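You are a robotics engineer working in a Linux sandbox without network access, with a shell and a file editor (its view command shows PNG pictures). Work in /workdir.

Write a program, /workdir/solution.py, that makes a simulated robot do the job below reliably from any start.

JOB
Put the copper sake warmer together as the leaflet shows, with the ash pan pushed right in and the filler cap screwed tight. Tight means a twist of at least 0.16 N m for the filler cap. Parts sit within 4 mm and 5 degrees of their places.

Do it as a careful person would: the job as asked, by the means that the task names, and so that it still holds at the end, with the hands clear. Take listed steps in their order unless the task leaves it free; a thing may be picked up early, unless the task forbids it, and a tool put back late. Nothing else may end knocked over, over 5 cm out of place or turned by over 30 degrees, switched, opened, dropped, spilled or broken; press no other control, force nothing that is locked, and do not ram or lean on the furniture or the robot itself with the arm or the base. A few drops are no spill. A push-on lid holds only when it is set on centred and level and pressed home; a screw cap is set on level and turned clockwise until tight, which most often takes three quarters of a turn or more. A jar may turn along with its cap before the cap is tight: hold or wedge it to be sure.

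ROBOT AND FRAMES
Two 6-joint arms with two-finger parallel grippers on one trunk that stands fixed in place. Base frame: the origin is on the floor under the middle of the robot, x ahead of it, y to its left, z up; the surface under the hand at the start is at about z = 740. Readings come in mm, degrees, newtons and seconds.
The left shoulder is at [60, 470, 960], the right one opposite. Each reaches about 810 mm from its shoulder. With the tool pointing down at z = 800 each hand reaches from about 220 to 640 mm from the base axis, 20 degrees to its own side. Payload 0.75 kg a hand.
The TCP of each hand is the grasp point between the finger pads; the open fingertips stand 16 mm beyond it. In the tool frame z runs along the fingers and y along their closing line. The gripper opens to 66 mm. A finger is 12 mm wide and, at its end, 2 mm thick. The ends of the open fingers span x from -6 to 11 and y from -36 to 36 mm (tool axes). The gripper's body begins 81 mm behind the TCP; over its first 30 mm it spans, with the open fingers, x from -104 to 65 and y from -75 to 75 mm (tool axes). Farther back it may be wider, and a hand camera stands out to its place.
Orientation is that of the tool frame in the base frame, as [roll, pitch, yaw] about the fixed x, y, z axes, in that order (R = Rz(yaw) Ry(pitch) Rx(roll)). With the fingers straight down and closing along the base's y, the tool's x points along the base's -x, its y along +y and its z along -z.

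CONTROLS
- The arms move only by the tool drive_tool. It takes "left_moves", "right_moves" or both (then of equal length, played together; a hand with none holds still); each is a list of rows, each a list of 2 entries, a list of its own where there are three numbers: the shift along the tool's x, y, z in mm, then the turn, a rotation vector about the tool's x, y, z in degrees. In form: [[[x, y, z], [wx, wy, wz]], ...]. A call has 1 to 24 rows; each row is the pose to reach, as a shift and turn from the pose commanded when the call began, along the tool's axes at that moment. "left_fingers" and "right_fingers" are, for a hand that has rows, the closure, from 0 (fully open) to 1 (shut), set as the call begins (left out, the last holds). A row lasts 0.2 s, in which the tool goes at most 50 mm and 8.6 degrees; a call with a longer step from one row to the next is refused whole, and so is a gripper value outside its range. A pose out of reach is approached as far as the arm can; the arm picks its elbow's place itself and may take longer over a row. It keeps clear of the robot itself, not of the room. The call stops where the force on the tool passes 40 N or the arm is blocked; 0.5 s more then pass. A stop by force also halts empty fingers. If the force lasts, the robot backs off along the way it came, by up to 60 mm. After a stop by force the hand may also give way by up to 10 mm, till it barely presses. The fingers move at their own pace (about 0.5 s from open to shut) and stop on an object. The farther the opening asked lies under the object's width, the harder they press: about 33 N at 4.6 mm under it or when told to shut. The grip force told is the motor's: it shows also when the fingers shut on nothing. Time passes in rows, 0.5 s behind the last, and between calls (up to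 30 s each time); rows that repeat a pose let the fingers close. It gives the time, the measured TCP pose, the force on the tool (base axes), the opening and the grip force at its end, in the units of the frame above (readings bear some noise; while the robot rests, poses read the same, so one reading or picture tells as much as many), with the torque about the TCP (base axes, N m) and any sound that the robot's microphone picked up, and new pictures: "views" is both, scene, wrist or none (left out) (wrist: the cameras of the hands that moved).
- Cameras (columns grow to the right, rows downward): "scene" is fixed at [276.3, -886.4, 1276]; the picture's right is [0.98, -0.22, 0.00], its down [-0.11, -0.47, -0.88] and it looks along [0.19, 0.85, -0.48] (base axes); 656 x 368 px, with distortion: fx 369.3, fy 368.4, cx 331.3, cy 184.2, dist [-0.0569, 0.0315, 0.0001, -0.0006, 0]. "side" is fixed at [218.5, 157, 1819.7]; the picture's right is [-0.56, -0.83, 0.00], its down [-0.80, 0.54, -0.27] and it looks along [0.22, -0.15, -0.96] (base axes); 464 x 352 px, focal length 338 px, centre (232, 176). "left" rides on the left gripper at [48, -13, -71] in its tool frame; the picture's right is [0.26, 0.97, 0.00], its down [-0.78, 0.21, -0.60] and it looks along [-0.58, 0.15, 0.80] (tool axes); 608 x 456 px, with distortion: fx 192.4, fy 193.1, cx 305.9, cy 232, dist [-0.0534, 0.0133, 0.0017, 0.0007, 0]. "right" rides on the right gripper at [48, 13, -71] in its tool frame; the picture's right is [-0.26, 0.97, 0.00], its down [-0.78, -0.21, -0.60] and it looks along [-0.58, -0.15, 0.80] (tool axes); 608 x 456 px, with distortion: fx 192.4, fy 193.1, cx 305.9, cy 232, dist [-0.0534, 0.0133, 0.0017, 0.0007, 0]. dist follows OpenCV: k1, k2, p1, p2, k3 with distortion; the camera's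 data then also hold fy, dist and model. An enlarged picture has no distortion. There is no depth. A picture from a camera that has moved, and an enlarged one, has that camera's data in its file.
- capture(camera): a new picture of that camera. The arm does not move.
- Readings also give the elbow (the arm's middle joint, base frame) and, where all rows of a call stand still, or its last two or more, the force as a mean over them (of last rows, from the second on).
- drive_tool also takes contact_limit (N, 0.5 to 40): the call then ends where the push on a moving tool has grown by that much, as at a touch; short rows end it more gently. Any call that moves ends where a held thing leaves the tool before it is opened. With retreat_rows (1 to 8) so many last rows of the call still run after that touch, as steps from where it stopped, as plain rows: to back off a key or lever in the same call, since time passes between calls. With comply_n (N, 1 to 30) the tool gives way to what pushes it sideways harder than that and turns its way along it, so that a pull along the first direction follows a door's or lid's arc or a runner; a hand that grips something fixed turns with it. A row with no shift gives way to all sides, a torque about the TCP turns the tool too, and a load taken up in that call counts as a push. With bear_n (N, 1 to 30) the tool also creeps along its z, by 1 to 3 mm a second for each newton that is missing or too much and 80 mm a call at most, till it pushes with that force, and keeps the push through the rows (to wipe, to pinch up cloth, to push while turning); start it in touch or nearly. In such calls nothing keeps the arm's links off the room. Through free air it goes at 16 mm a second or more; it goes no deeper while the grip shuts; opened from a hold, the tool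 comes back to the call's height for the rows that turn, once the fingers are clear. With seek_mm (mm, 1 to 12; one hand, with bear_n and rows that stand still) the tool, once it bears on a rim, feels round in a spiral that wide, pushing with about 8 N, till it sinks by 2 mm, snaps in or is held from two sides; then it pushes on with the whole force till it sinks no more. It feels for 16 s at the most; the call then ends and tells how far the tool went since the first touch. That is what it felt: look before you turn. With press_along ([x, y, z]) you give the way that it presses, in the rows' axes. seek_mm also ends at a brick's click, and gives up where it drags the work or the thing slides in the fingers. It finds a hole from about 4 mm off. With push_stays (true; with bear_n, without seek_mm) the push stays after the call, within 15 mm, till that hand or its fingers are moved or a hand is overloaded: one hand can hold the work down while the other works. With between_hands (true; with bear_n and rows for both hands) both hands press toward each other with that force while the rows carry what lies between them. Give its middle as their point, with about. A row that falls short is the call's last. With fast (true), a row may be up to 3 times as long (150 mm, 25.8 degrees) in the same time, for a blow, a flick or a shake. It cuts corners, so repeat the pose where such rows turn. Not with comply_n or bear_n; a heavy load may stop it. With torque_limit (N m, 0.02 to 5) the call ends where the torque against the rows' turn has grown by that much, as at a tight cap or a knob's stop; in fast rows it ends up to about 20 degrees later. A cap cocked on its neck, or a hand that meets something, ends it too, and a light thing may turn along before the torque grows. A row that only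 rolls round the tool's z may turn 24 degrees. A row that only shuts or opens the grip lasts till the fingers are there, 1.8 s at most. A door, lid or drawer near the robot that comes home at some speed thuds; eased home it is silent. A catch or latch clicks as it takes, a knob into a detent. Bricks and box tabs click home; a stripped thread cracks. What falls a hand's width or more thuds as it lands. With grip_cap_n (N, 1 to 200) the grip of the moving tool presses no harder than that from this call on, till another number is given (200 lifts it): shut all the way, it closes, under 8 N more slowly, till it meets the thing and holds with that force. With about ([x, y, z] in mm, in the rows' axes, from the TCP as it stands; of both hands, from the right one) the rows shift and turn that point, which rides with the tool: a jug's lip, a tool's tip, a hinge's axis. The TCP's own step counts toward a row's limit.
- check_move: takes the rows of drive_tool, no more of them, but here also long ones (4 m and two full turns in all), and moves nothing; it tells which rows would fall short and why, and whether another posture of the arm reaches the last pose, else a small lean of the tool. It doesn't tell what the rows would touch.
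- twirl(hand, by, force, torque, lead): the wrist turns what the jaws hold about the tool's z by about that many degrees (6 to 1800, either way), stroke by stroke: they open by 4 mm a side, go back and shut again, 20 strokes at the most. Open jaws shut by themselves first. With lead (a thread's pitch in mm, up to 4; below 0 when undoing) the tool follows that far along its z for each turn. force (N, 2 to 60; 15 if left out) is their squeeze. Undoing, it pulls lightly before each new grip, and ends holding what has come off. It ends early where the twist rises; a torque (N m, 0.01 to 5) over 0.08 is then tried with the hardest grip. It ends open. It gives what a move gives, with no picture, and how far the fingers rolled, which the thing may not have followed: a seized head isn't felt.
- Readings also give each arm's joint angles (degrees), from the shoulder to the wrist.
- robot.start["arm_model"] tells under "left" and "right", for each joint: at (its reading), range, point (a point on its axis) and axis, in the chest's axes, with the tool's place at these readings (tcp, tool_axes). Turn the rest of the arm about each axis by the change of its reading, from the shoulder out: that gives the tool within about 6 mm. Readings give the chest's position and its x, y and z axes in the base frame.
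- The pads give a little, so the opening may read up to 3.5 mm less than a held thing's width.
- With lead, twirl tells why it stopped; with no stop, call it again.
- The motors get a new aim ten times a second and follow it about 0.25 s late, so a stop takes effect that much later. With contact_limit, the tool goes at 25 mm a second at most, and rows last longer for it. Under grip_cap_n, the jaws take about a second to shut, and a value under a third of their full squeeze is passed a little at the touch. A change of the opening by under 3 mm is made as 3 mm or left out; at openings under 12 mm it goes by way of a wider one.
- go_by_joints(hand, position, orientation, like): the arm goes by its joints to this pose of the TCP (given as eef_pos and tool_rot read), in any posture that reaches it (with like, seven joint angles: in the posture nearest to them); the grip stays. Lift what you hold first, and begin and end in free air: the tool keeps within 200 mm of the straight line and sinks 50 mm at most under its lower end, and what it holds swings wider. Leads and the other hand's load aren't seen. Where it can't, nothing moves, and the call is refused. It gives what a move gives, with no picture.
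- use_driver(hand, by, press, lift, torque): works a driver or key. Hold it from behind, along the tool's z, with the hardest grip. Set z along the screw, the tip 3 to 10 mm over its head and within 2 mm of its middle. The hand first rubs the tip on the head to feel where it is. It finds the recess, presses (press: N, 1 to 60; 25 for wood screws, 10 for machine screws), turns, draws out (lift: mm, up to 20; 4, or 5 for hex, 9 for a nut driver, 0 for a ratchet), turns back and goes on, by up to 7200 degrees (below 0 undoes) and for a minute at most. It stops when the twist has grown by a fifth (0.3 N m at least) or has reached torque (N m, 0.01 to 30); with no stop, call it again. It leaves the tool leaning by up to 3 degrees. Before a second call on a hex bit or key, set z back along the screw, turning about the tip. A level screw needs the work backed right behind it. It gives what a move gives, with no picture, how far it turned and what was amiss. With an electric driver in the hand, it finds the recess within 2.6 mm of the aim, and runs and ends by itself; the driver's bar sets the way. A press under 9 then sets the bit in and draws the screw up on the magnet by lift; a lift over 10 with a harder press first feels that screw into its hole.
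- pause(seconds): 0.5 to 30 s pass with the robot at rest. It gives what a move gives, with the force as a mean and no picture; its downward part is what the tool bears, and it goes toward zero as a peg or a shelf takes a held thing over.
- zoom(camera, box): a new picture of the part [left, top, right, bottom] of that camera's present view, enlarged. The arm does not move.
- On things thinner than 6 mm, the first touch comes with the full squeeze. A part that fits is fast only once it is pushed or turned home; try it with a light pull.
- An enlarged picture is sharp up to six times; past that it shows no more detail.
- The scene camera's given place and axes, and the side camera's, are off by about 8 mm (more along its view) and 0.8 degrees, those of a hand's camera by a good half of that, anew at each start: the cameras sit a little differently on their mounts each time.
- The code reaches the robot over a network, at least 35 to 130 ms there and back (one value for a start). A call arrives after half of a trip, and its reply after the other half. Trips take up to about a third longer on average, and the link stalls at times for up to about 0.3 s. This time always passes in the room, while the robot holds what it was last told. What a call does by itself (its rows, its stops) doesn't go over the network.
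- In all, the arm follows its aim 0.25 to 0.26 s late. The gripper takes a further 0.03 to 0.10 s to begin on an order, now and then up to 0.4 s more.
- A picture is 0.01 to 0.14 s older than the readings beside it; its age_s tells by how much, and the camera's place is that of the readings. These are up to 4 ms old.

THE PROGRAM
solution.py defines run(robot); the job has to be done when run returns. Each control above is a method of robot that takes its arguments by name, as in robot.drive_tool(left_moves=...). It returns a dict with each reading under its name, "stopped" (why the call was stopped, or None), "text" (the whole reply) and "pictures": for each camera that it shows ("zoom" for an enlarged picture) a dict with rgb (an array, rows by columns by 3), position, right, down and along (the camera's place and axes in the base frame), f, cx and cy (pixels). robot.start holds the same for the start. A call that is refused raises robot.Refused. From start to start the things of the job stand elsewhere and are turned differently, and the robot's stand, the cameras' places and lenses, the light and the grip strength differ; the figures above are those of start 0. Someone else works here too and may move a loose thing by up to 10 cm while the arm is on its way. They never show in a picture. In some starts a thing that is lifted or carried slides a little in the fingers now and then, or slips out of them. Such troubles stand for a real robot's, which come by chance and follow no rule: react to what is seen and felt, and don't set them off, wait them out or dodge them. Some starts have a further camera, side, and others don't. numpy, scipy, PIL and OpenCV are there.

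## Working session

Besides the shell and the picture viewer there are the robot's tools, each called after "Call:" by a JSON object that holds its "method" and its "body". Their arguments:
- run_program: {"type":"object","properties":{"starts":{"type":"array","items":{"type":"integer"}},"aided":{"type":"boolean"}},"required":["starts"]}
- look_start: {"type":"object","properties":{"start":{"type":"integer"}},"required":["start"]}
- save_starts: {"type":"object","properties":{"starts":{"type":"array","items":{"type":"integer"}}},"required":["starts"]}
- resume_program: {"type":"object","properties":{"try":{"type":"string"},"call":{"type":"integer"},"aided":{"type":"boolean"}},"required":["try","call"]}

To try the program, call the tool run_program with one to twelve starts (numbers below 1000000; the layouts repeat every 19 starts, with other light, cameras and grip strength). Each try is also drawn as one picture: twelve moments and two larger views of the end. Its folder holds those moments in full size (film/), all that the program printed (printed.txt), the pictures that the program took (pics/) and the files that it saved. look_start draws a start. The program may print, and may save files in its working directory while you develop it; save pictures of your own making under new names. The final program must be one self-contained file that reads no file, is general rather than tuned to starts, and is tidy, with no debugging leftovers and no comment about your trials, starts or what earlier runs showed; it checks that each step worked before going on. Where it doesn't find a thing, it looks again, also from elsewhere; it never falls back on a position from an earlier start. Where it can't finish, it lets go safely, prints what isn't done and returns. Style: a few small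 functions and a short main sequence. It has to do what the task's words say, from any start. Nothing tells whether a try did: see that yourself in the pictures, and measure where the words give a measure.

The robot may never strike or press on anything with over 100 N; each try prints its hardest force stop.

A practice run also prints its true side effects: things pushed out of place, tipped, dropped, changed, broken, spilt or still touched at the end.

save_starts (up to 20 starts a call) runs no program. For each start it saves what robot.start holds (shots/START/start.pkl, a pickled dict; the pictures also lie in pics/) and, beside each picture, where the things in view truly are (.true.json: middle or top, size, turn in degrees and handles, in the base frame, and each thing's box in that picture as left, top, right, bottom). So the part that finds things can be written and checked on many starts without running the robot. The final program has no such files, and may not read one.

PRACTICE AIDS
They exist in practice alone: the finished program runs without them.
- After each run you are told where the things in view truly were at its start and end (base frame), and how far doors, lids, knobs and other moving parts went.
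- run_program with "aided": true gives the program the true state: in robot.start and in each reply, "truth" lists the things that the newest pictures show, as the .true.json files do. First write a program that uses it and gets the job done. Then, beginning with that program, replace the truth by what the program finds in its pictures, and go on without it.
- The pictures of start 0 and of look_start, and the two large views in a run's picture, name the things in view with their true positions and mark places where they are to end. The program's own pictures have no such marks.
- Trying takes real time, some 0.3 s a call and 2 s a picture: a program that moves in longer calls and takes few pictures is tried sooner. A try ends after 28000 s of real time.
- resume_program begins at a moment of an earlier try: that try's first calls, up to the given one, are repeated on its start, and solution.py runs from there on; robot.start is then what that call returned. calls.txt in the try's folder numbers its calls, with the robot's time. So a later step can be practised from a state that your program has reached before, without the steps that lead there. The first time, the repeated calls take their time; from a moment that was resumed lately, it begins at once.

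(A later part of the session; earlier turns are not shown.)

```bash
cd /workdir; wc -l src/*.py dev/*.py; cat src/a_geometry.py src/b_shapes.py
```

```text
    95 src/a_geometry.py
   150 src/b_shapes.py
   168 src/c_vision.py
    81 src/d_belief.py
   160 src/e_arm.py
   150 src/f_cell.py
   139 src/g_hands.py
    62 src/h_body.py
    95 src/i_job.py
    73 dev/base.py
     7 dev/build.py
    13 dev/c1.py
    24 dev/c2.py
    40 dev/calib.py
    18 dev/cases.py
    16 dev/d1.py
    35 dev/d2.py
    21 dev/dbg.py
    28 dev/dims.py
    36 dev/fg1.py
    26 dev/fg2.py
    33 dev/fg3.py
    27 dev/fr1.py
    93 dev/hooks.py
    49 dev/id1.py
    48 dev/id2.py
    22 dev/m1.py
    27 dev/m2.py
     8 dev/m3.py
    24 dev/m4.py
  1098 dev/main.py
    34 dev/models.py
    12 dev/mont.py
    21 dev/plot.py
    34 dev/pm.py
    15 dev/rec.py
    11 dev/rect.py
    13 dev/replay.py
    12 dev/s1.py
    15 dev/s2.py
    12 dev/s3.py
    16 dev/sv.py
     9 dev/t1.py
    31 dev/t2.py
    37 dev/t3.py
   133 dev/vis.py
  3271 total
"""Puts the copper sake warmer together with two soft arms and their hand cameras.

Lengths are in mm and angles in degrees. A pose is a 4 x 4 matrix; a twist is a shift and a
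rotation vector. Every part is known by its edges. One Kalman filter holds the poses of the parts
together with the errors of the arms' readings, and each picture corrects both.
"""
import itertools
from collections import namedtuple

import cv2
import numpy as np
from numpy.linalg import inv, norm, solve
from scipy.spatial import ConvexHull
from scipy.spatial.transform import Rotation

TABLE = 740.0
UP = np.array([0.0, 0.0, 1.0])
RANDOM = np.random.default_rng(0)


class Setback(Exception):
    """Something did not go as it should."""


# ---------------------------------------------------------------- geometry

def pose(shift=(0, 0, 0), turn=(0, 0, 0)):
    T = np.eye(4)
    T[:3, :3] = cv2.Rodrigues(np.radians(np.array(turn, float)))[0]
    T[:3, 3] = shift
    return T


def rotvec(T):
    return Rotation.from_matrix(T[:3, :3]).as_rotvec(degrees=True)


def apply(T, points):
    return np.asarray(points, float) @ T[:3, :3].T + T[:3, 3]


def unit(v):
    return v / (norm(v, axis=-1, keepdims=True) + 1e-9)


def heading(v):
    return np.degrees(np.arctan2(v[1], v[0]))


def wrap(angle, period=360):
    return (angle + period / 2) % period - period / 2


def nudge(d):
    return pose(d[:3], d[3:])


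def gap(A, B):
    """The twist from A to B, in the axes of A."""
    D = inv(A) @ B
    return np.r_[D[:3, 3], rotvec(D)]


def twist(A, B):
    """The twist from A to B, in base axes."""
    return np.r_[B[:3, 3] - A[:3, 3], rotvec(B @ inv(A))]


def twisted(T, d):
    out = pose(turn=d[3:]) @ T
    out[:3, 3] = T[:3, 3] + d[:3]
    return out


def raised(T, height):
    return pose(UP * height) @ T


def adjoint(T):
    """Maps a twist in the frame T to the same motion in the frame above it."""
    R = T[:3, :3]
    return np.block([[R, np.radians(np.cross(T[:3, 3], R.T).T)], [0 * R, R]])


def outside(points, point):
    """How far a point lies outside the convex outline of some points, seen from above."""
    hull = cv2.convexHull(points[:, :2].astype(np.float32))
    return -cv2.pointPolygonTest(hull, (float(point[0]), float(point[1])), True)


def best(scored):
    """The pair of a score and a choice with the highest score."""
    return max(scored, key=lambda pair: pair[0], default=(-np.inf, None))


# ---------------------------------------------------------------- shapes

class Shape:
    """Edge points with their steps along the edge, upright cylinders, and convex solids that hide things."""

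    def __init__(self, step=2.5):
        self.step, self.drums, self.solids = step, [], []
        self.edges, self.corners = np.zeros((0, 6)), np.zeros((0, 3))

    def line(self, *points):
        for a, b in zip(np.array(points, float), np.array(points[1:], float)):
            n = int(norm(b - a) / self.step) + 1
            along = a + (np.arange(n)[:, None] + 0.5) / n * (b - a)
            self.edges = np.vstack([self.edges, np.c_[along, np.tile((b - a) / n, (n, 1))]])
        return self

    def ring(self, r, z, x=0, y=0):
        a = np.linspace(0, 2 * np.pi, max(12, int(2 * np.pi * r / self.step)), endpoint=False)
        c, s = r * np.cos(a), r * np.sin(a)
        self.edges = np.vstack([self.edges, np.c_[x + c, y + s, z + 0 * a, -s * a[1], c * a[1], 0 * a]])
        return self

    def rect(self, x0, x1, y0, y1, z):
        return self.line((x0, y0, z), (x1, y0, z), (x1, y1, z), (x0, y1, z), (x0, y0, z))

    def panel(self, x0, x1, y, z0, z1):
        return self.line((x0, y, z0), (x1, y, z0), (x1, y, z1), (x0, y, z1), (x0, y, z0))

    def solid(self, points):
        self.corners = np.vstack([self.corners, points])
        self.solids.append(np.unique(ConvexHull(points).equations.round(4), axis=0))
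        return self

    def block(self, x0, x1, y0, y1, z0, z1):
        return self.solid(list(itertools.product((x0, x1), (y0, y1), (z0, z1))))

    def box(self, x0, x1, y0, y1, z0, z1, foot=True):
        for x, y in itertools.product((x0, x1), (y0, y1)):
            self.line((x, y, z0), (x, y, z1))
        if foot:
            self.rect(x0, x1, y0, y1, z0)
        return self.rect(x0, x1, y0, y1, z1).block(x0, x1, y0, y1, z0, z1)

    def drum(self, r, z0, z1, x=0, y=0):
        self.drums.append((x, y, r, z0, z1))
        a = np.arange(20) * np.pi / 10
        return self.solid(np.vstack([np.c_[x + r * np.cos(a), y + r * np.sin(a), z + 0 * a] for z in (z0, z1)]))

    def outline(self, eye):
        """The edge points, with the cylinders' sides as they are seen from eye."""
        edges = [self.edges]
        for x, y, r, z0, z1 in self.drums:
            reach = np.hypot(eye[0] - x, eye[1] - y)
            z = np.arange(z0 + self.step / 2, z1, self.step)
            for side in (1, -1) if reach > r else ():
                a = np.arctan2(eye[1] - y, eye[0] - x) + side * np.arccos(r / reach)
                edges.append(np.c_[np.tile([x + r * np.cos(a), y + r * np.sin(a)], (len(z), 1)), z,
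                                   np.tile(UP * self.step, (len(z), 1))])
        return np.vstack(edges)

    def distance(self, points):
        return np.min([(points @ planes[:, :3].T + planes[:, 3]).max(1) for planes in self.solids], 0)

    def hides(self, points, eye, margin):
        hidden = np.zeros(len(points), bool)
        for planes in self.solids:
            a = points @ planes[:, :3].T + planes[:, 3] - margin
            b = planes[:, :3] @ eye + planes[:, 3] - margin
            t = a / (a - b + 1e-12)
            enter = np.where(a > 0, np.where(b > 0, 2, t), 0).max(1)
            hidden |= enter < np.where((b > 0) & (a <= 0), t, 1).min(1)
        return hidden


FIRE_HOLE, NECK, BATH, TOP = -72.0, 165.5, 52.1, 126.0
LEGS = list(itertools.product((-22, 22), (-50.1, 50.1)))


def body_shape():
    shape = Shape(4).box(-125.2, 125.2, -70, 70, 0, TOP, foot=False).rect(-12.4, 116.6, -62, 62, TOP)
    shape.ring(28.8, TOP, FIRE_HOLE).panel(-107.8, -36.4, -70, 11.4, 38.9).panel(19.2, 85, -70, 49.3, 85.5)
    for x, y in LEGS:
        shape.ring(3.6, TOP, FIRE_HOLE + x, y)
    shape.drum(10.5, TOP, 137, NECK).ring(9.4, 138.2, NECK).drum(15, 121, TOP, NECK).ring(15, TOP, NECK)
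    return shape.block(125, NECK + 13, -12, 12, 70, 121)


def pan_shape():
    shape = Shape().box(-35.2, 35.2, -22.6, 73.5, 0, 24.7).rect(-32, 32, -19.4, 70.3, 24.7)
    return shape.box(-39.8, 39.8, -25.5, -22.6, 0, 31).box(-7.5, 7.5, -73, -25.5, 3, 26.5)


def pot_shape():
    return Shape().drum(28, 1, 75.5).ring(28, 75.5).ring(23.3, 76).ring(28, 1)


def briquette_shape():
    return Shape().drum(22.1, 0, 45.7).ring(22.1, 45.7).ring(22.1, 0).ring(2.8, 45.7)


def grill_shape():
    shape = Shape().box(-27, 27, -56, 56, 54, 64).rect(-19.1, 19.1, -45.1, 45.1, 64)
    for x, y in LEGS:
        shape.drum(2.75, 0.3, 54, x, y).ring(2.75, 0.3, x, y)
    return shape


def cover_shape():
    shape = Shape().box(-69, 69, -66.8, 66.8, 7, 10).box(-43.3, -1.7, -35.5, -22.1, 10, 33.2)
    return shape.ring(24.8, 10, -33, 23.9).ring(24.8, 10, 33, 23.9).ring(3, 10, 36, -37)


def beaker_shape():
    return Shape().drum(24, 1.5, 115.7).ring(24, 115.7).ring(21, 116).ring(24, 1.5)


def lid_shape():
    return Shape(2).drum(25, 7, 11).ring(25, 7).ring(25, 11).ring(23, 13).drum(7, 13, 27).ring(7, 13).ring(6, 29)


def thermometer_shape():
    return Shape(2).drum(18, 69.7, 82.6).ring(18, 69.7).ring(18, 82.6).ring(16.1, 84).drum(2.2, 0, 69.7)


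def cap_shape():
    return Shape(2).drum(15.9, 1, 17).ring(15.9, 1).ring(15.9, 17).ring(13.9, 19)


def finger_shape(opening):
    shape = Shape(1.5)
    for side in (-1, 1):
        def at(x, y, z):
            return x, side * (opening / 2 + y), z
        shape.line(at(-15.9, 3.5, -24.6), at(-2.8, 0, 16.4), at(7.3, 0, 16.4), at(16.1, 3.1, -24.6))
        shape.line(at(7.3, 1.1, 16.4), at(16.4, 17.3, -24.6))
        section = ((7.2, 16.3, 0.1, 1), (-2.7, 16.3, 0.1, 1), (19, -39, 4.4, 22.5), (-20, -39, 4.9, 22.5))
        shape.solid([at(x, y, z) for x, z, inner, outer in section for y in (inner, outer)])
        shape.solid([at(x, y, z) for x in (-25, 25) for y in (6, 32) for z in (-85, -42)])
    return shape


def hand_points(opening):
    """Points on the outside of the fingers, the gripper's body and the camera."""
    fingers = [(2 + x * (5 + 0.27 * back), side * (opening / 2 + y * (1 + 0.4 * back)), 16 - back)
               for back, x, y, side in itertools.product(range(0, 70, 11), (-1, 1), (0, 1), (-1, 1))]
    return np.array([*fingers, *itertools.product((-28, 0, 28), range(-75, 76, 25), [-81]),
                     *itertools.product((45, 68), (-25, 0, 25), (-68, -95)),
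                     *itertools.product((-104, -65), (-30, 0, 30), [-100])])
```

```bash
cd /workdir; cat src/c_vision.py src/d_belief.py
```

```text
# ---------------------------------------------------------------- pictures

class View:
    """An undistorted picture, with the arm's reading at that moment."""

    def __init__(self, picture, arm):
        self.rgb, self.f, self.centre = picture["rgb"], picture["f"], np.array([picture["cx"], picture["cy"]])
        self.size = np.array(self.rgb.shape[1::-1])
        self.tone = cv2.GaussianBlur(np.log(self.rgb.astype(np.float32) + 25), (0, 0), 0.8)
        self.arm, self.reading, self.fields = arm, arm.reading, {}
        self.T = arm.camera.world

    def pixels(self, points):
        return points[..., :2] / np.maximum(points[..., 2:], 1) * self.f + self.centre

    def contains(self, points):
        pixels = self.pixels(points)
        return (points[..., 2] > 15) & (pixels > 3).all(-1) & (pixels < self.size - 4).all(-1)

    def shows(self, points):
        """Whether points of the base frame lie in the picture, short of the fingers."""
        points = apply(inv(self.T), points)
        return self.contains(points) & (points[..., 1] < -0.1 * points[..., 2])

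    def field(self, blur):
        if blur not in self.fields:
            self.fields[blur] = edge_field(self.tone, blur)
        return self.fields[blur]

    def linearise(self, edges, T):
        """The pixels of edge points, the normals and weights there, and the pixels' change with a twist of T."""
        points = apply(T, edges[:, :3])
        slope = np.concatenate([np.tile(np.eye(2), (len(points), 1, 1)), -points[:, :2, None] / points[:, 2:, None]], 2)
        slope = slope * self.f / points[:, 2:, None] @ T[:3, :3]
        tangents = (slope @ edges[:, 3:, None])[..., 0]
        change = np.concatenate([slope, np.radians(np.cross(edges[:, None, :3], slope))], 2)
        return self.pixels(points), unit(tangents[:, ::-1] * [1, -1]), np.minimum(1, norm(tangents, axis=1) / 5), change


def sample(image, pixels):
    return cv2.remap(image, pixels.astype(np.float32), None, cv2.INTER_LINEAR, borderMode=cv2.BORDER_REPLICATE)


def doubled(normals):
    """Directions with their angle doubled, so that opposite ones count alike."""
    return np.stack([normals[..., 0] ** 2 - normals[..., 1] ** 2, 2 * normals[..., 0] * normals[..., 1]], -1)


def edge_field(tone, blur):
    smooth = cv2.GaussianBlur(tone, (0, 0), blur)
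    gradient = np.stack([cv2.Sobel(smooth, -1, 1, 0), cv2.Sobel(smooth, -1, 0, 1)], -1) / 8
    return doubled(gradient).sum(2) / ((gradient ** 2).sum((2, 3))[..., None] + 0.0015 / blur ** 1.5)


def visible(view, shape, T, screens):
    """The edge points of a shape at T, in the camera's frame, that none of the screens hides."""
    eye = inv(T)[:3, 3]
    edges = shape.outline(eye)
    edges = edges[view.contains(apply(T, edges[:, :3]))]
    edges = edges[~shape.hides(edges[:, :3], eye, -0.15)]
    for screen, back in screens:
        edges = edges[~screen.hides(apply(back @ T, edges[:, :3]), back[:3, 3], 0.5)]
    return edges


def guesses(view, edges, T, spread, count):
    """Twists of T, drawn from the covariance spread, at which the edges lie best on the picture's."""
    pixels, normals, weights, change = view.linearise(edges[::len(edges) // 150 + 1], T)
    scatter = np.linalg.cholesky(spread + 1e-9 * np.eye(6))
    change = change @ scatter
    blurred = np.sqrt((change ** 2).sum((1, 2)).mean())
    leaders = np.zeros((1, 6))
    for width in (1.2, 0.4, 0.15):
        drawn = np.vstack([leaders, np.resize(leaders, (1500, 6)) + RANDOM.normal(0, width, (1500, 6))])
        field = view.field(int(np.clip(blurred * width / 7, 1, 4)))
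        found = sample(field, pixels + (drawn @ change.reshape(-1, 6).T).reshape(len(drawn), -1, 2))
        merit = np.einsum("ijk,jk->i", found, doubled(normals) * weights[:, None]) / weights.sum() - 0.002 * (drawn ** 2).sum(1)
        leaders = drawn[np.argsort(-merit)[:300]]
        across = leaders @ np.einsum("ij,ijk->ki", normals, change)
        kept = [0]
        for k in range(len(leaders)):
            if len(kept) < 15 and abs(across[kept] - across[k]).mean(1).min() > 2:
                kept.append(k)
        leaders = leaders[kept]
    return leaders[:count] @ scatter.T


def edge_peaks(view, pixels, normals, reach):
    """Places and strengths of the picture's edges along each normal."""
    steps = np.arange(-reach - 2, reach + 3)[:, None] * normals[:, None] + pixels[:, None]
    aside = normals[:, None, ::-1] * [1, -1]
    left, right = (sum(sample(view.tone, steps + side * k * aside) for k in (0.7, 2.3)) / 2 for side in (-1, 1))
    slope = norm((left + right)[:, 2:] - (left + right)[:, :-2], axis=2) / 4
    slant = norm(left - right, axis=2)[:, 2:-2] / 3
    a, b, c = slope[:, :-2], slope[:, 1:-1], slope[:, 2:]
    peak = (b >= a) & (b > c)
    places = np.arange(-reach, reach + 1) + peak * 0.5 * (a - c) / np.minimum(a - 2 * b + c, -1e-9)
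    return places, peak * b ** 2 / (b ** 2 + 0.02 ** 2 + 5 * slant ** 2)


def fit(view, edges, T, prior, spread, scales):
    """Pulls the edges onto the picture's. Gives the pose, the share that matches, and the information won."""
    stiffness = inv(spread + 1e-9 * np.eye(6))
    fine = max(0.7, 0.25 * view.f / np.median(apply(T, edges[:, :3])[:, 2]))
    for scale in np.array(scales) * fine:
        pixels, normals, weights, change = view.linearise(edges, T)
        places, strengths = edge_peaks(view, pixels, normals, int(2.5 * scale) + 2)
        J, d, pull = np.einsum("ij,ijk->ik", normals, change), np.zeros(6), stiffness @ gap(T, prior)
        for _ in range(4):
            miss = places - (J @ d)[:, None]
            near = strengths * np.exp(-0.5 * (miss / scale) ** 2)
            weighted = J.T * weights / (near.sum(1) + 0.25) / (3 * scale ** 2)
            information = weighted * near.sum(1) @ J
            d = solve(stiffness + information, pull + weighted @ (near * places).sum(1))
        T = T @ nudge(d)
    matched = (strengths * np.exp(-0.5 * (miss / (1.4 * fine)) ** 2)).max(1)
    facing = weights[:, None] * (1.1 + doubled(normals) @ unit(np.array([[1, 0], [1, 1], [0, 1], [-1, 1]])).T)
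    facing = np.c_[facing, 2.2 * weights[:, None] - facing]
    return T, (np.average(matched, weights=weights) + (matched @ facing / facing.sum(0)).min()) / 2, information


def best_fit(view, shape, prior, spread, screens, tries=4):
    """The best of several fits round the prior, or None if too little of the shape is in view."""
    edges = visible(view, shape, prior, screens)
    if len(edges) < 25:
        return None
    fits = [fit(view, edges, prior @ nudge(d), prior, spread, (3, 2, 1.3, 1))
            for d in guesses(view, edges, prior, spread, tries)]
    stiffness = inv(spread + 1e-9 * np.eye(6))
    T = max(fits, key=lambda f: f[1] - 0.002 * gap(prior, f[0]) @ stiffness @ gap(prior, f[0]))[0]
    edges = visible(view, shape, T, screens)
    return fit(view, edges, T, prior, spread, (2, 1.3, 1, 1)) if len(edges) >= 25 else None


def top_view(views, height, corner, size, blur):
    """The views' edges laid onto a level plane, in cells of 2 mm."""
    x, y = np.meshgrid(*(corner[k] + 2.0 * np.arange(size[k]) for k in (0, 1)))
    grid = np.stack([x, y, 0 * x + height], -1)
    total, count = 0, 0
    for view in views:
        points = apply(inv(view.T), grid)
        weight = view.shows(grid) * np.minimum(1, view.f / 0.7 / np.maximum(points[..., 2], 1)) ** 2
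        total = total + weight[..., None] * edge_field(sample(view.tone, view.pixels(points)), blur)
        count = count + weight[..., None]
    return (total / (count + 0.5)).astype(np.float32)


def spots(views, part, corner, size, blur=1):
    """Poses on the table where the part's top edges show in the views, the best first."""
    field = top_view(views, TABLE + part.foot + part.level, corner, size, blur)
    edges = part.shape.edges[abs(part.shape.edges[:, 2] - part.level) < 3.5]
    half = int(norm(edges[:, :2], axis=1).max() / 2) + 2
    yaws = np.arange(0, part.period, 120 * blur / half) if part.period else [0]
    merit, turn = np.full(field.shape[:2], -1.0), np.zeros(field.shape[:2])
    for yaw in yaws:
        R = pose(turn=UP * yaw)[:2, :2]
        columns, rows = (edges[:, :2] @ R.T / 2 + half).round().astype(int).T
        kernel = np.zeros((2 * half + 1, 2 * half + 1, 2), np.float32)
        np.add.at(kernel, (rows, columns), -doubled(unit(edges[:, 3:])[:, :2] @ R.T) / len(edges))
        score = sum(cv2.filter2D(field[..., k], -1, kernel[..., k], borderType=cv2.BORDER_CONSTANT) for k in (0, 1))
        turn[score > merit] = yaw
        merit = np.maximum(merit, score)
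    rows, columns = np.nonzero(merit == cv2.dilate(merit, np.ones((9, 9))))
    order = np.argsort(-merit[rows, columns])[:25]
    return [(merit[r, c], pose((corner[0] + 2 * c, corner[1] + 2 * r, TABLE + part.foot), UP * turn[r, c]))
            for r, c in zip(rows[order], columns[order])]


# ---------------------------------------------------------------- what is where

class Belief:
    """A Kalman filter over the errors of all its members."""

    def __init__(self):
        self.P, self.members = np.zeros((0, 0)), []

    def join(self, member, doubt):
        member.span = slice(len(self.P), len(self.P) + len(doubt))
        self.members.append(member)
        self.P = np.pad(self.P, (0, len(doubt)))
        self.forget(member.span, doubt)

    def forget(self, span, doubt, keep=0.0):
        self.P[span] *= keep
        self.P[:, span] *= keep
        self.P[span, span] += (1 - keep ** 2) * np.diag(np.square(doubt, dtype=float))

    def learn(self, G, d, information):
        """Takes in a fit that moved the pose, which depends on the errors by G, by the twist d."""
        stiffness = inv(G @ self.P @ G.T + 1e-9 * np.eye(6))
        gain = self.P @ G.T @ stiffness
        self.P -= gain @ (inv(stiffness) - inv(stiffness + information)) @ gain.T
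        self.P = (self.P + self.P.T) / 2
        for member in self.members:
            member.correct(gain[member.span] @ d)


class Thing:
    """A rigid thing with a pose in the frame of what carries it, or in the base frame."""

    def __init__(self, belief, shape, carrier=None, T=pose(), doubt=(0,) * 6):
        self.belief, self.shape, self.carrier, self.T = belief, shape, carrier, T
        belief.join(self, doubt)

    @property
    def world(self):
        return self.T if self.carrier is None else self.carrier.world @ self.T

    def influence(self):
        """How the thing moves in the base frame with each error of the filter."""
        G = np.zeros((6, len(self.belief.P))) if self.carrier is None else self.carrier.influence()
        G[:, self.span] += adjoint(self.world)
        return G

    def correct(self, d):
        self.T = self.T @ nudge(d)

    def put(self, world, doubt, carrier=None):
        self.carrier, self.T = carrier, world if carrier is None else inv(carrier.world) @ world
        self.belief.forget(self.span, doubt)


class Part(Thing):
    """level: height of the top edges; period: the turn after which it looks the same, 0 if round."""

    def __init__(self, belief, name, shape, level, holds, period=0, foot=0):
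        super().__init__(belief, shape)
        self.name, self.level, self.holds, self.period, self.foot = name, level, holds, period, foot
        self.turns = [pose(turn=UP * yaw) for yaw in range(0, 360, period or 15)]
        self.radius, self.height = norm(shape.corners[:, :2], axis=1).max(), shape.corners[:, 2].max()
        self.found = False

    @property
    def corners(self):
        return apply(self.world, self.shape.corners)

    def loosen(self, doubt):
        """Allows for a small move: on the table a slide, elsewhere also a lean."""
        free = 0.02 if self.carrier is None else 1
        spread = doubt * np.array([1, 1, free, free, free, bool(self.period) * min(1, 60 / self.radius)])
        self.belief.P[self.span, self.span] += np.diag(spread ** 2)

    def stand(self, world, doubt):
        """Says that the part stands on the table at about this pose."""
        upright = pose((*world[:2, 3], TABLE + self.foot), UP * heading(world[:, 0]))
        loose = 2 if self.foot else 0.1
        self.put(upright, (doubt, doubt, 2 * loose, loose, loose, min(doubt, 6) if self.period else 0.01))
```

```bash
cd /workdir; cat src/e_arm.py src/f_cell.py
```

```text
# ---------------------------------------------------------------- arms

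def tool_pose(point, yaw, tilt):
    """The fingers at point, leaning by tilt toward the heading yaw, the camera behind them."""
    return pose(point, UP * yaw) @ pose(turn=(0, 180 - tilt, 0))


class Arm:
    """An arm whose readings are off by errors of its joints, their sag, its stand, and a passing rest."""
    STEADY = (1.5, 1.5, 1.5, 3, 2.5, 3) + (0.1, 0.1, 0.3, 0.3) + (5, 5, 5, 1, 1, 0.01)
    PASSING = (0.7, 0.7, 0.7, 0.15, 0.15, 0.15)
    MOUNT = (3, 3, 6, 0.6, 0.6, 0.6)
    FRICTION = np.array([0.12, 0.3, 0.45, 0.12, 0.15, 0.12])
    GIVE = np.degrees(np.degrees(0.001 / np.array([43, 265, 227, 78, 37, 10])))
    GAIN, TRUST = 20, 1.5

    def __init__(self, robot, belief, name):
        self.robot, self.belief, self.name = robot, belief, name
        model, picture = robot.start["arm_model"][name], robot.start["pictures"][name]
        joints = np.array(model["point"] + [model["tcp"]])[[1, 3, 5, 7]]
        self.shoulder = joints[0] + robot.start["chest position"]
        self.upper, self.fore, self.hand = norm(np.diff(joints, axis=0), axis=1)
        self.errors, self.reading = np.zeros(22), None
        belief.join(self, self.STEADY + self.PASSING)
        self.note(robot.start)
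        self.command = self.reading
        lens = pose(picture["position"])
        lens[:3, :3] = Rotation.from_matrix(np.c_[picture["right"], picture["down"], picture["along"]]).as_matrix()
        self.lens = picture["f"], np.array([picture["cx"], picture["cy"]])
        self.picture_size, self.drawn = np.array(picture["rgb"].shape[1::-1]), self.opening
        self.camera = Thing(belief, None, self, inv(self.reading) @ lens, self.MOUNT)
        self.fingers = Thing(belief, finger_shape(self.opening), self, pose(), (1, 1, 1.5, 0.3, 0.3, 0.3))

    def note(self, reply):
        reading = pose(reply[self.name + "_eef_pos"])
        reading[:3, :3] = Rotation.from_euler("xyz", reply[self.name + "_tool_rot"], degrees=True).as_matrix()
        self.recall(reading)
        self.latest = reading
        self.opening = reply[self.name + "_width"]

    def recall(self, reading):
        """Takes a reading as the present one; the passing errors fade with the way gone."""
        way = 0 if self.reading is None else norm(twist(self.reading, reading) * [1, 1, 1, 3, 3, 3])
        keep = np.exp(-way / 120)
        self.belief.forget(slice(self.span.stop - 6, self.span.stop), self.PASSING, keep)
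        self.errors[-6:] *= keep
        self.reading = reading

    def jacobian(self, T):
        """The tool's twist for one degree of each joint, with the elbow up."""
        tip, z = T[:3, 3], T[:3, 2]
        wrist = tip - self.hand * z
        reach, out = norm(wrist - self.shoulder), unit(wrist - self.shoulder)
        across = unit(np.cross(UP, out))
        ahead = (self.upper ** 2 - self.fore ** 2 + reach ** 2) / 2 / reach
        elbow = self.shoulder + ahead * out + np.sqrt(max(self.upper ** 2 - ahead ** 2, 400)) * np.cross(out, across)
        forearm = unit(wrist - elbow)
        axes = np.array([UP, across, across, forearm, unit(np.cross(forearm, z)), z])
        points = np.array([self.shoulder, self.shoulder, elbow, wrist, wrist, wrist])
        return np.vstack([np.radians(np.cross(axes, tip - points)).T, axes.T])

    def error_model(self, reading):
        J = self.jacobian(reading)
        return np.c_[J, (J * J[2])[:, 1:5], adjoint(pose(self.shoulder - reading[:3, 3])), np.eye(6)]

    @property
    def world(self):
        return twisted(self.reading, self.error_model(self.reading) @ self.errors)

    def influence(self):
        G = np.zeros((6, len(self.belief.P)))
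        G[:, self.span] = adjoint(pose(self.world[:3, 3])) @ self.error_model(self.reading)
        return G

    def correct(self, d):
        self.errors += d

    def as_read(self, T):
        """What the arm will read when it truly stands at T."""
        guess = twisted(T, -self.error_model(T) @ self.errors)
        return twisted(T, -self.error_model(guess) @ self.errors)

    def slack(self, T):
        """How much farther the arm could stretch from the pose T."""
        wrist = T[:3, 3] - self.hand * T[:3, 2] - self.shoulder
        return min(self.upper + self.fore - 6 - norm(wrist), norm(wrist[:2]) - 170)

    def within_reach(self, T):
        """The pose, drawn toward the shoulder as far as need be."""
        inward = pose(2 * unit((self.shoulder - T[:3, 3]) * [1, 1, 0]))
        while self.slack(T) < 0 and norm((T[:3, 3] - self.shoulder)[:2]) > 400:
            T = inward @ T
        return T

    def call(self, control, **arguments):
        reply = getattr(self.robot, control)(**arguments)
        self.note(reply)
        if abs(self.opening - self.drawn) > 0.3:
            self.fingers.shape, self.drawn = finger_shape(self.opening), self.opening
        return reply

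    def send(self, poses, **options):
        rows = []
        for before, T in zip([self.command] + poses, poses):
            way = twist(before, T)
            steps = int(max(norm(way[:3]) / 48, norm(way[3:]) / 8.3)) + 1
            rows += [gap(self.command, twisted(before, way * (k + 1) / steps)) for k in range(steps)]
        self.command = poses[-1]
        return self.call("drive_tool", **{self.name + "_moves": np.reshape(rows, (-1, 2, 3)).tolist()}, **options)

    def move(self, goal, speed=130, force=None, **options):
        """Goes straight to a true pose. Each joint's aim leads it by its friction, and by the force to exert."""
        start, way = self.reading, twist(self.reading, self.as_read(goal))
        length = max(norm(way[:3]), 5.5 * norm(way[3:]))
        if length > 3.5 * speed:
            self.move(twisted(self.world, twist(self.world, goal) / 2), speed, force, **options)
            return self.move(goal, speed, force, **options)
        share = np.linspace(0, 1, int(length / speed * 5 + 3))
        path = [twisted(start, way * s) for s in share - 0.5 * np.sin(2 * np.pi * share) / (2 * np.pi)]
        lead, aims, turned = solve(self.jacobian(start), twist(start, self.command)), [], 0
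        for before, T in zip(path, path[1:]):
            J = self.jacobian(T)
            step, friction = solve(J, twist(before, T)), self.FRICTION + [0, 0.056 * abs(J[2, 1]), 0, 0, 0, 0]
            lead, turned = np.clip(lead + self.GAIN * step, -friction, friction), turned + step
            aims.append(twisted(T, J @ (lead if force is None else lead + self.GIVE * (force @ J[:3]))))
        reply = self.send(aims + aims[-1:], **options)
        if reply["stopped"]:
            self.command = self.reading
        elif force is None:
            J = self.jacobian(self.reading)
            seen = np.clip(solve(J, twist(self.reading, self.command)), -friction, friction)
            trust = np.minimum(1, abs(turned) / self.TRUST)
            self.command = twisted(self.reading, J @ (seen + trust * (lead - seen)))
        return reply

    def travel(self, goal, height):
        """Goes to a pose by way of the given height."""
        for T in (self.world, goal):
            if T[2, 3] < height - 15:
                self.move(self.within_reach(raised(T, height - T[2, 3])))
        self.move(self.within_reach(goal))

    def grip(self, opening):
        self.send([self.command] * 4, **{self.name + "_fingers": float(np.clip(1 - opening / 66, 0, 1))})

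    def view(self, points=None):
        """A picture enlarged onto some points of the base frame, or of all that lies before the fingers."""
        f, centre = self.lens
        middle, width = centre - [0, 0.42 * f], 2.1 * f
        if points is not None:
            seen = apply(inv(self.camera.world), points)
            pixels = np.clip(seen[:, :2] / np.maximum(seen[:, 2:], 20) * f + centre, 0, 2 * centre)
            middle = (pixels.min(0) + pixels.max(0)) / 2
            width = np.clip((np.ptp(pixels, axis=0) * [1, 4 / 3]).max() + 30, 100, 1.9 * centre[0])
        half = width * np.array([0.5, 0.375])
        middle = np.clip(middle, half, np.maximum(half, self.picture_size - half))
        box = [int(edge) for edge in np.r_[middle - half, middle + half]]
        return View(self.robot.zoom(camera=self.name, box=box)["pictures"]["zoom"], self)


# ---------------------------------------------------------------- looking

Hold = namedtuple("Hold", "point heading width opening")
SAFE = 980
STATIONS = ((430, 40, 1050, -10, 35), (370, 40, 1000, -35, 0), (520, 140, 1020, 15, 20),
            (400, 240, 1020, -45, 25), (550, 330, 1000, -10, 20), (370, 330, 1000, 10, 5))


class Missing(Setback):
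    def __init__(self, part):
        super().__init__(f"the {part.name} is not where it was")
        self.part = part


class Scene:
    def __init__(self, robot):
        self.robot, self.belief, self.parts = robot, Belief(), []
        self.arms = self.left, self.right = [Arm(robot, self.belief, name) for name in ("left", "right")]
        walls = [Hold((-113, 6, 113), 90, 26, 46), Hold((121, -15, 110), 90, 8.6, 30)]
        walls += [Hold((x, -66, 110), way, 8, 30) for x, way in ((2, 180), (40, 180), (20, 0), (60, 0))]
        self.body = self.add("body", body_shape(), TOP, walls, 360)
        self.cover = self.add("bath cover", cover_shape(), 10, [Hold((-15, -28.8, 21), 180, 13.4, 34)], 360)
        self.pan = self.add("ash pan", pan_shape(), 26, [Hold((0, -38, 13), 90, 16, 34)], 360)
        frame = [Hold((0, y, 60), 90, 54, 66) for y in (0, -30)]
        bars = [Hold((-3, y, 63), 0, 32.4, 37) for y in (0, -10, 10)]
        self.grill = self.add("grill", grill_shape(), 64, frame + bars, 180)
        self.pot = self.add("fire pot", pot_shape(), 76, [Hold((0, 0, 70), 0, 56, 66)])
        self.beakers = [self.add("beaker", beaker_shape(), 116, [Hold((0, 0, 103), 0, 48, 62)]) for _ in range(2)]
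        self.lids = [self.add("beaker lid", lid_shape(), 12, [Hold((0, 0, 23), 0, 14, 34)]) for _ in range(2)]
        self.briquette = self.add("briquette", briquette_shape(), 46, [Hold((0, 0, 42), 0, 44, 60)])
        self.thermometer = self.add("thermometer", thermometer_shape(), 83, [Hold((0, 0, 80), 0, 36, 50)], foot=3.5)
        self.cap = self.add("filler cap", cap_shape(), 18, [Hold((-2.2, 0, 11), 0, 32, 50)])
        self.left_parts = self.pan, self.pot, self.briquette, self.grill, self.thermometer

    def add(self, *description, **more):
        self.parts.append(Part(self.belief, *description, **more))
        return self.parts[-1]

    def known(self):
        return [part for part in self.parts if part.found]

    def screens(self, arm, but):
        camera = arm.camera.world
        return [(thing.shape, inv(thing.world) @ camera) for thing in self.known() + [arm.fingers] if thing is not but]

    def compare(self, view, thing):
        """Fits a thing in a view. Gives the share of its edges that match, and what there is to learn."""
        camera = view.arm.camera
        G = inv(adjoint(thing.world)) @ (thing.influence() - camera.influence())
        prior = inv(camera.world) @ thing.world
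        found = best_fit(view, thing.shape, prior, G @ self.belief.P @ G.T, self.screens(view.arm, thing))
        return (None, None) if found is None else (found[1], (G, gap(prior, found[0]), found[2]))

    def match(self, view, thing, enough=0.4):
        """Corrects the belief by a thing in a view, if it is there."""
        share, lesson = self.compare(view, thing)
        if share is None or share < enough:
            return False
        self.belief.learn(*lesson)
        view.T = view.arm.camera.world
        return True

    def replay(self, views):
        """Goes through earlier views, each with its arm as it was read then."""
        for view in views:
            view.arm.recall(view.reading)
            view.T = view.arm.camera.world
            yield view
        for arm in self.arms:
            arm.recall(arm.latest)

    def support(self, part, T, views, doubt):
        """How well the nearest views bear out that the part stands at about T."""
        part.stand(T, doubt)
        middle = T[:3, 3] + UP * part.level
        views = sorted((view for view in views if view.shows(middle)), key=lambda view: norm(view.T[:3, 3] - middle))
        shares = [self.compare(view, part)[0] for view in self.replay(views[:4])]
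        shares = [share for share in shares if share is not None]
        return (sum(shares) + 0.1) / (len(shares) + 0.3)

    def vacant(self, T):
        return all(outside(other.corners, T[:2, 3]) > 12 for other in self.known() if other.carrier is None)

    def discover(self, part, views):
        """Searches the views for a part on the table."""
        part.found, blur = False, 2 if part is self.body else 1
        places = [spot for spot in spots(views, part, (200, -640), (320, 640), blur) if self.vacant(spot[1])]
        support, T = best((merit / 2 + self.support(part, T, views, 6 * blur), T) for merit, T in places[:6])
        if support > 0.55:
            part.found = True
            part.stand(T, 6 * blur)
            for view in self.replay(views):
                self.match(view, part)
        return part.found

    def tour(self, arm, stations):
        """Pictures from several stations, each matched with the things that are known."""
        views, side = [], np.sign(arm.shoulder[1])
        for x, y, z, yaw, tilt in stations:
            arm.travel(tool_pose((x, y * side, z), yaw * side, tilt), SAFE)
            views.append(arm.view())
            for thing in [arm.fingers] + self.known():
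                self.match(views[-1], thing, 0.55)
        return views

    def survey(self):
        """Finds the body, learns the arms' errors from it, and finds the other parts."""
        views = []
        for arm in self.arms:
            self.clear_for(arm)
            for station in STATIONS:
                views += self.tour(arm, [station])
                if not self.body.found:
                    self.discover(self.body, views[-1:])
        for view in self.replay(views):
            self.match(view, self.body, 0.55)
        for part in self.parts:
            if not (part.found or self.discover(part, views)):
                self.search(part)

    def search(self, part):
        """Looks all over the table for a part."""
        part.found, views = False, []
        for arm in sorted(self.arms, key=lambda arm: norm(arm.shoulder - part.world[:3, 3])):
            self.clear_for(arm)
            views += self.tour(arm, [(x - 20, y + 40, z, yaw + 10, tilt + 5) for x, y, z, yaw, tilt in STATIONS])
            if self.discover(part, views):
                return
        raise Setback(f"the {part.name} is not to be found")

    def clear_for(self, worker):
        """Takes every arm but the worker out of the way."""
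        for arm in self.arms:
            rest = tool_pose((300, arm.shoulder[1], 1050), 0, 0)
            if arm is not worker and norm(twist(arm.world, rest)[:3]) > 80:
                arm.travel(rest, SAFE)

    def look(self, arm, things, points, doubt=1.0, enough=0.4):
        """Corrects the belief by a close picture of some things, all of which have to be there."""
        view = arm.view(points)
        self.match(view, arm.fingers)
        for thing in things:
            for widen in (doubt, 5):
                thing.loosen(widen)
                if self.match(view, thing, enough):
                    break
            else:
                raise Missing(thing)
```

```bash
cd /workdir; cat src/g_hands.py src/h_body.py
```

```text
# ---------------------------------------------------------------- handling

PINCH = np.array([2.2, 0, 11])
TILTS, STEEP_TILTS = range(0, 46, 5), range(0, 66, 5)
STAND = (170, 840)  # x and z of the front edge of the robot's stand


def grasp_pose(hold, tilt):
    return tool_pose(hold.point, hold.heading, tilt) @ pose(-PINCH)


def comfort(scene, arm, T, opening, part, hover):
    """How well the hand can stand at T, and hover off it; minus infinity out of reach or against something."""
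    slack = min(arm.slack(T), arm.slack(pose(hover) @ T))
    askew = abs(wrap(heading(T[:3, 1]) - 90 - heading(T[:3, 3] - arm.shoulder)))
    if slack < 0 or askew > 135:
        return -np.inf
    points = apply(T, hand_points(opening))
    robot = [np.maximum(*(points[:, ::2] - STAND).T), norm((points - arm.shoulder)[:, :2], axis=1) - 140]
    others = [other.shape.distance(apply(inv(other.world), points)) for other in scene.known() if other is not part]
    room = np.min([points[:, 2] - TABLE] + robot + others, 0)
    tilt = np.degrees(np.arccos(-T[2, 2].clip(-1, 1)))
    strain = np.exp(-room.clip(0) / 5).sum() + 4 * np.exp(-slack / 20) + askew / 60 + abs(tilt - 15) / 30
    return -strain if room.min() > 0 else -np.inf


def choose_grasp(scene, arm, part, goals, hover, tilts):
    """The grasp that suits both where the part stands and one of the goals."""
    def options():
        for hold, tilt in itertools.product(part.holds, tilts):
            G = grasp_pose(hold, tilt)
            here, grasp = best((comfort(scene, arm, part.world @ turn @ G, hold.opening, part, 45 * UP), turn @ G)
                               for turn in part.turns)
            yield here + max(comfort(scene, arm, goal @ G, hold.opening, part, hover) for goal in goals), (hold, grasp)
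    return best(options())


def astray(thing, T, way=UP):
    """How far the corners of a thing lie from their places at T, mainly across the way."""
    miss = apply(T, thing.shape.corners[:16]) - apply(thing.world, thing.shape.corners[:16])
    return norm(miss - 0.7 * np.outer(miss @ way, way), axis=1).max()


def bring(thing, T, within=np.inf, way=UP, tries=4, speed=60):
    """Moves what an arm carries to T, and corrects till the readings agree."""
    for _ in range(tries):
        if thing.carrier.move(T @ inv(thing.T), speed)["stopped"] or astray(thing, T, way) < within:
            return


def around(point, reach):
    return point + reach * np.vstack([np.eye(3), -np.eye(3)])


def take(scene, arm, part, hold, grasp):
    """Closes the fingers on a part, looking at it on the way down."""
    scene.clear_for(arm)
    arm.grip(hold.opening)
    above = (TOP if part is scene.body else part.height) - hold.point[2]
    arm.travel(raised(part.world @ grasp, above + 55), SAFE)
    scene.look(arm, [part], np.vstack([part.corners, around(arm.world[:3, 3], 30)]), 2, 0.5)
    bring(arm.fingers, raised(part.world @ grasp, above + 14))
    scene.look(arm, [part], around(apply(part.world @ grasp, PINCH), 45), 0.3)
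    if astray(arm.fingers, raised(part.world @ grasp, above + 14)) > 2:
        bring(arm.fingers, raised(part.world @ grasp, above + 10), 2, tries=2)
    bring(arm.fingers, part.world @ grasp, 1.5, tries=3, speed=40)
    arm.grip(0)
    if not -5 < arm.opening - hold.width < 5:
        raise Setback(f"the fingers missed the {part.name}")


def let_go(arm, opening):
    arm.move(arm.world)
    arm.grip(opening)
    arm.move(arm.within_reach(raised(arm.world, 45)), 60)


def pick_up(scene, arm, part, goals, hover, tilts):
    ease, (part.hold, grasp) = choose_grasp(scene, arm, part, goals, hover, tilts)
    if ease == -np.inf:
        raise Setback(f"the {part.name} is out of reach")
    take(scene, arm, part, part.hold, grasp)
    part.put(part.world, (1.5, 1.5, 1.5, 2, 2, 0.01), arm)
    arm.move(arm.within_reach(raised(arm.world, 60)), 60)
    scene.look(arm, [part], part.corners)


def carry(scene, part, goals, hover):
    """Brings a held part to hover off the goal that suits its arm best, and gives that goal."""
    arm = part.carrier
    _, goal = best((comfort(scene, arm, goal @ inv(part.T), part.hold.opening, part, hover), goal) for goal in goals)
    tallest = max(other.corners[:, 2].max() for other in scene.known() if other is not part)
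    arm.travel(pose(hover) @ goal @ inv(part.T), tallest + part.hold.point[2] + 30)
    return goal


def free_spots(scene, part, lane):
    """Places outside the lane within easy reach of the arm that is to fit the part, each with its turns."""
    shoulder = (scene.left if part in scene.left_parts else scene.right).shoulder
    others = [lane] + [other.corners for other in scene.known() if other is not part]
    free = [(x, y, TABLE) for x in range(280, 600, 20) for y in range(-560, 561, 20)
            if 340 < np.hypot(x - shoulder[0], y - shoulder[1]) < 520
            and min(outside(points, (x, y)) for points in others) > part.radius + 30]
    for spot in sorted(free, key=lambda spot: norm(spot - part.world[:3, 3]))[:40:4]:
        yield [pose(spot, UP * yaw) @ turn for yaw in ((-125, -95, -65) if part.period else [0]) for turn in part.turns]


def put_down(scene, part, goals):
    arm, goal = part.carrier, carry(scene, part, goals, 25 * UP)
    scene.look(arm, [part], part.corners)
    bring(part, goal, speed=40)
    part.stand(part.world, 2)
    let_go(arm, part.hold.opening)
    scene.look(arm, [part], around(goal[:3, 3], part.radius + 20))


def set_aside(scene, part, lane):
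    for goals in free_spots(scene, part, lane):
        ease, arm = best((choose_grasp(scene, arm, part, goals, 25 * UP, STEEP_TILTS)[0], arm) for arm in scene.arms)
        if ease > -np.inf:
            pick_up(scene, arm, part, goals, 25 * UP, STEEP_TILTS)
            return put_down(scene, part, goals)
    raise Setback(f"there is no room for the {part.name}")


def pan_lane(T):
    """The body at T with the room that the ash pan needs before it."""
    return apply(T, [(-125, 70, 0), (180, 70, 0), (180, -70, 0), (-35, -230, 0), (-125, -230, 0)])


def fetch(scene, arm, part, host, place, hover, tilts=TILTS):
    """Brings a part to hover off its place in the host, by way of a nearer spot if no grasp suits both ends."""
    goals = [host.world @ place @ turn for turn in part.turns]
    if choose_grasp(scene, arm, part, goals, hover, tilts)[0] == -np.inf:
        set_aside(scene, part, pan_lane(scene.body.world))
    pick_up(scene, arm, part, goals, hover, tilts)
    return inv(host.world) @ carry(scene, part, [host.world @ place @ turn for turn in part.turns], hover)


# ---------------------------------------------------------------- drawing the body within reach

def workplace(T):
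    """The nearest pose of the body at which both arms reach all its openings."""
    return pose((np.clip(T[0, 3], 465, 480), np.clip(T[1, 3], 0, 25), TABLE), UP * np.clip(heading(T[:, 0]), -103, -93))


def remoteness(T):
    ends = [(-125, 0, 0), (125, 0, 0)]
    return norm(apply(T, ends) - apply(workplace(T), ends), axis=1).mean()


def slid(T, point, shift):
    """Where the body comes to when one of its points is pulled straight by shift."""
    for _ in range(5):
        lever = T[:3, :3] @ point * [1, 1, 0]
        turn = np.degrees(np.cross(lever, shift / 5) / (135 ** 2 + lever @ lever))
        T = pose(T[:3, 3] + lever + shift / 5, turn) @ pose(-T[:3, 3] - lever) @ T
    return T


def pulls(scene):
    """Ways to take the body by a wall and pull it, each with its merit."""
    body = scene.body
    for arm, hold, share, aside in itertools.product(scene.arms, body.holds, (1.1, 1, 0.7, 0.4), (-30, 0, 30)):
        shift = share * (apply(workplace(body.world), hold.point) - apply(body.world, hold.point)) + [0, aside, 0]
        end = slid(body.world, hold.point, shift)
        ease, grasp = best((sum(comfort(scene, arm, T @ G, hold.opening, body, 35 * UP) for T in (body.world, end)), G)
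                           for G in (grasp_pose(hold, tilt) for tilt in TILTS))
        yield 3 * ease - remoteness(end), (arm, hold, grasp, shift)


def pull(scene, arm, hold, grasp, shift):
    """Pulls the body by a wall, with a lift that keeps it from tipping."""
    body = scene.body
    take(scene, arm, body, hold, grasp)
    start = body.world
    for share in (0.5, 1):
        end = slid(start, hold.point, shift * share)
        arm.move(end @ grasp, 50, force=6.5 * unit(shift) + 7 * UP)
    body.stand(pose(arm.world[:3, 3] - (end @ grasp)[:3, 3]) @ end, 10)
    let_go(arm, hold.opening)
    arm.travel(tool_pose(apply(body.world, (0, -70, 280)), -30 * np.sign(arm.shoulder[1]), 15), SAFE)
    scene.look(arm, [body], body.corners, enough=0.55)


def draw_near(scene, within):
    """Clears the table before the body and pulls the body there, as its openings lie beyond the arms' reach."""
    body = scene.body
    for _ in range(5):
        merit, choice = best(pulls(scene)) if remoteness(body.world) > within else (-np.inf, None)
        if merit == -np.inf:
            return
        _, hold, _, shift = choice
        way = [apply(slid(body.world, hold.point, shift * share), body.shape.corners) for share in (0, 0.5, 1)]
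        lane = np.vstack(way + [pan_lane(workplace(body.world))])
        for part in scene.parts[1:]:
            if part.carrier is None and min(outside(lane, corner) for corner in part.corners) < 12:
                set_aside(scene, part, lane)
        pull(scene, *choice)
```

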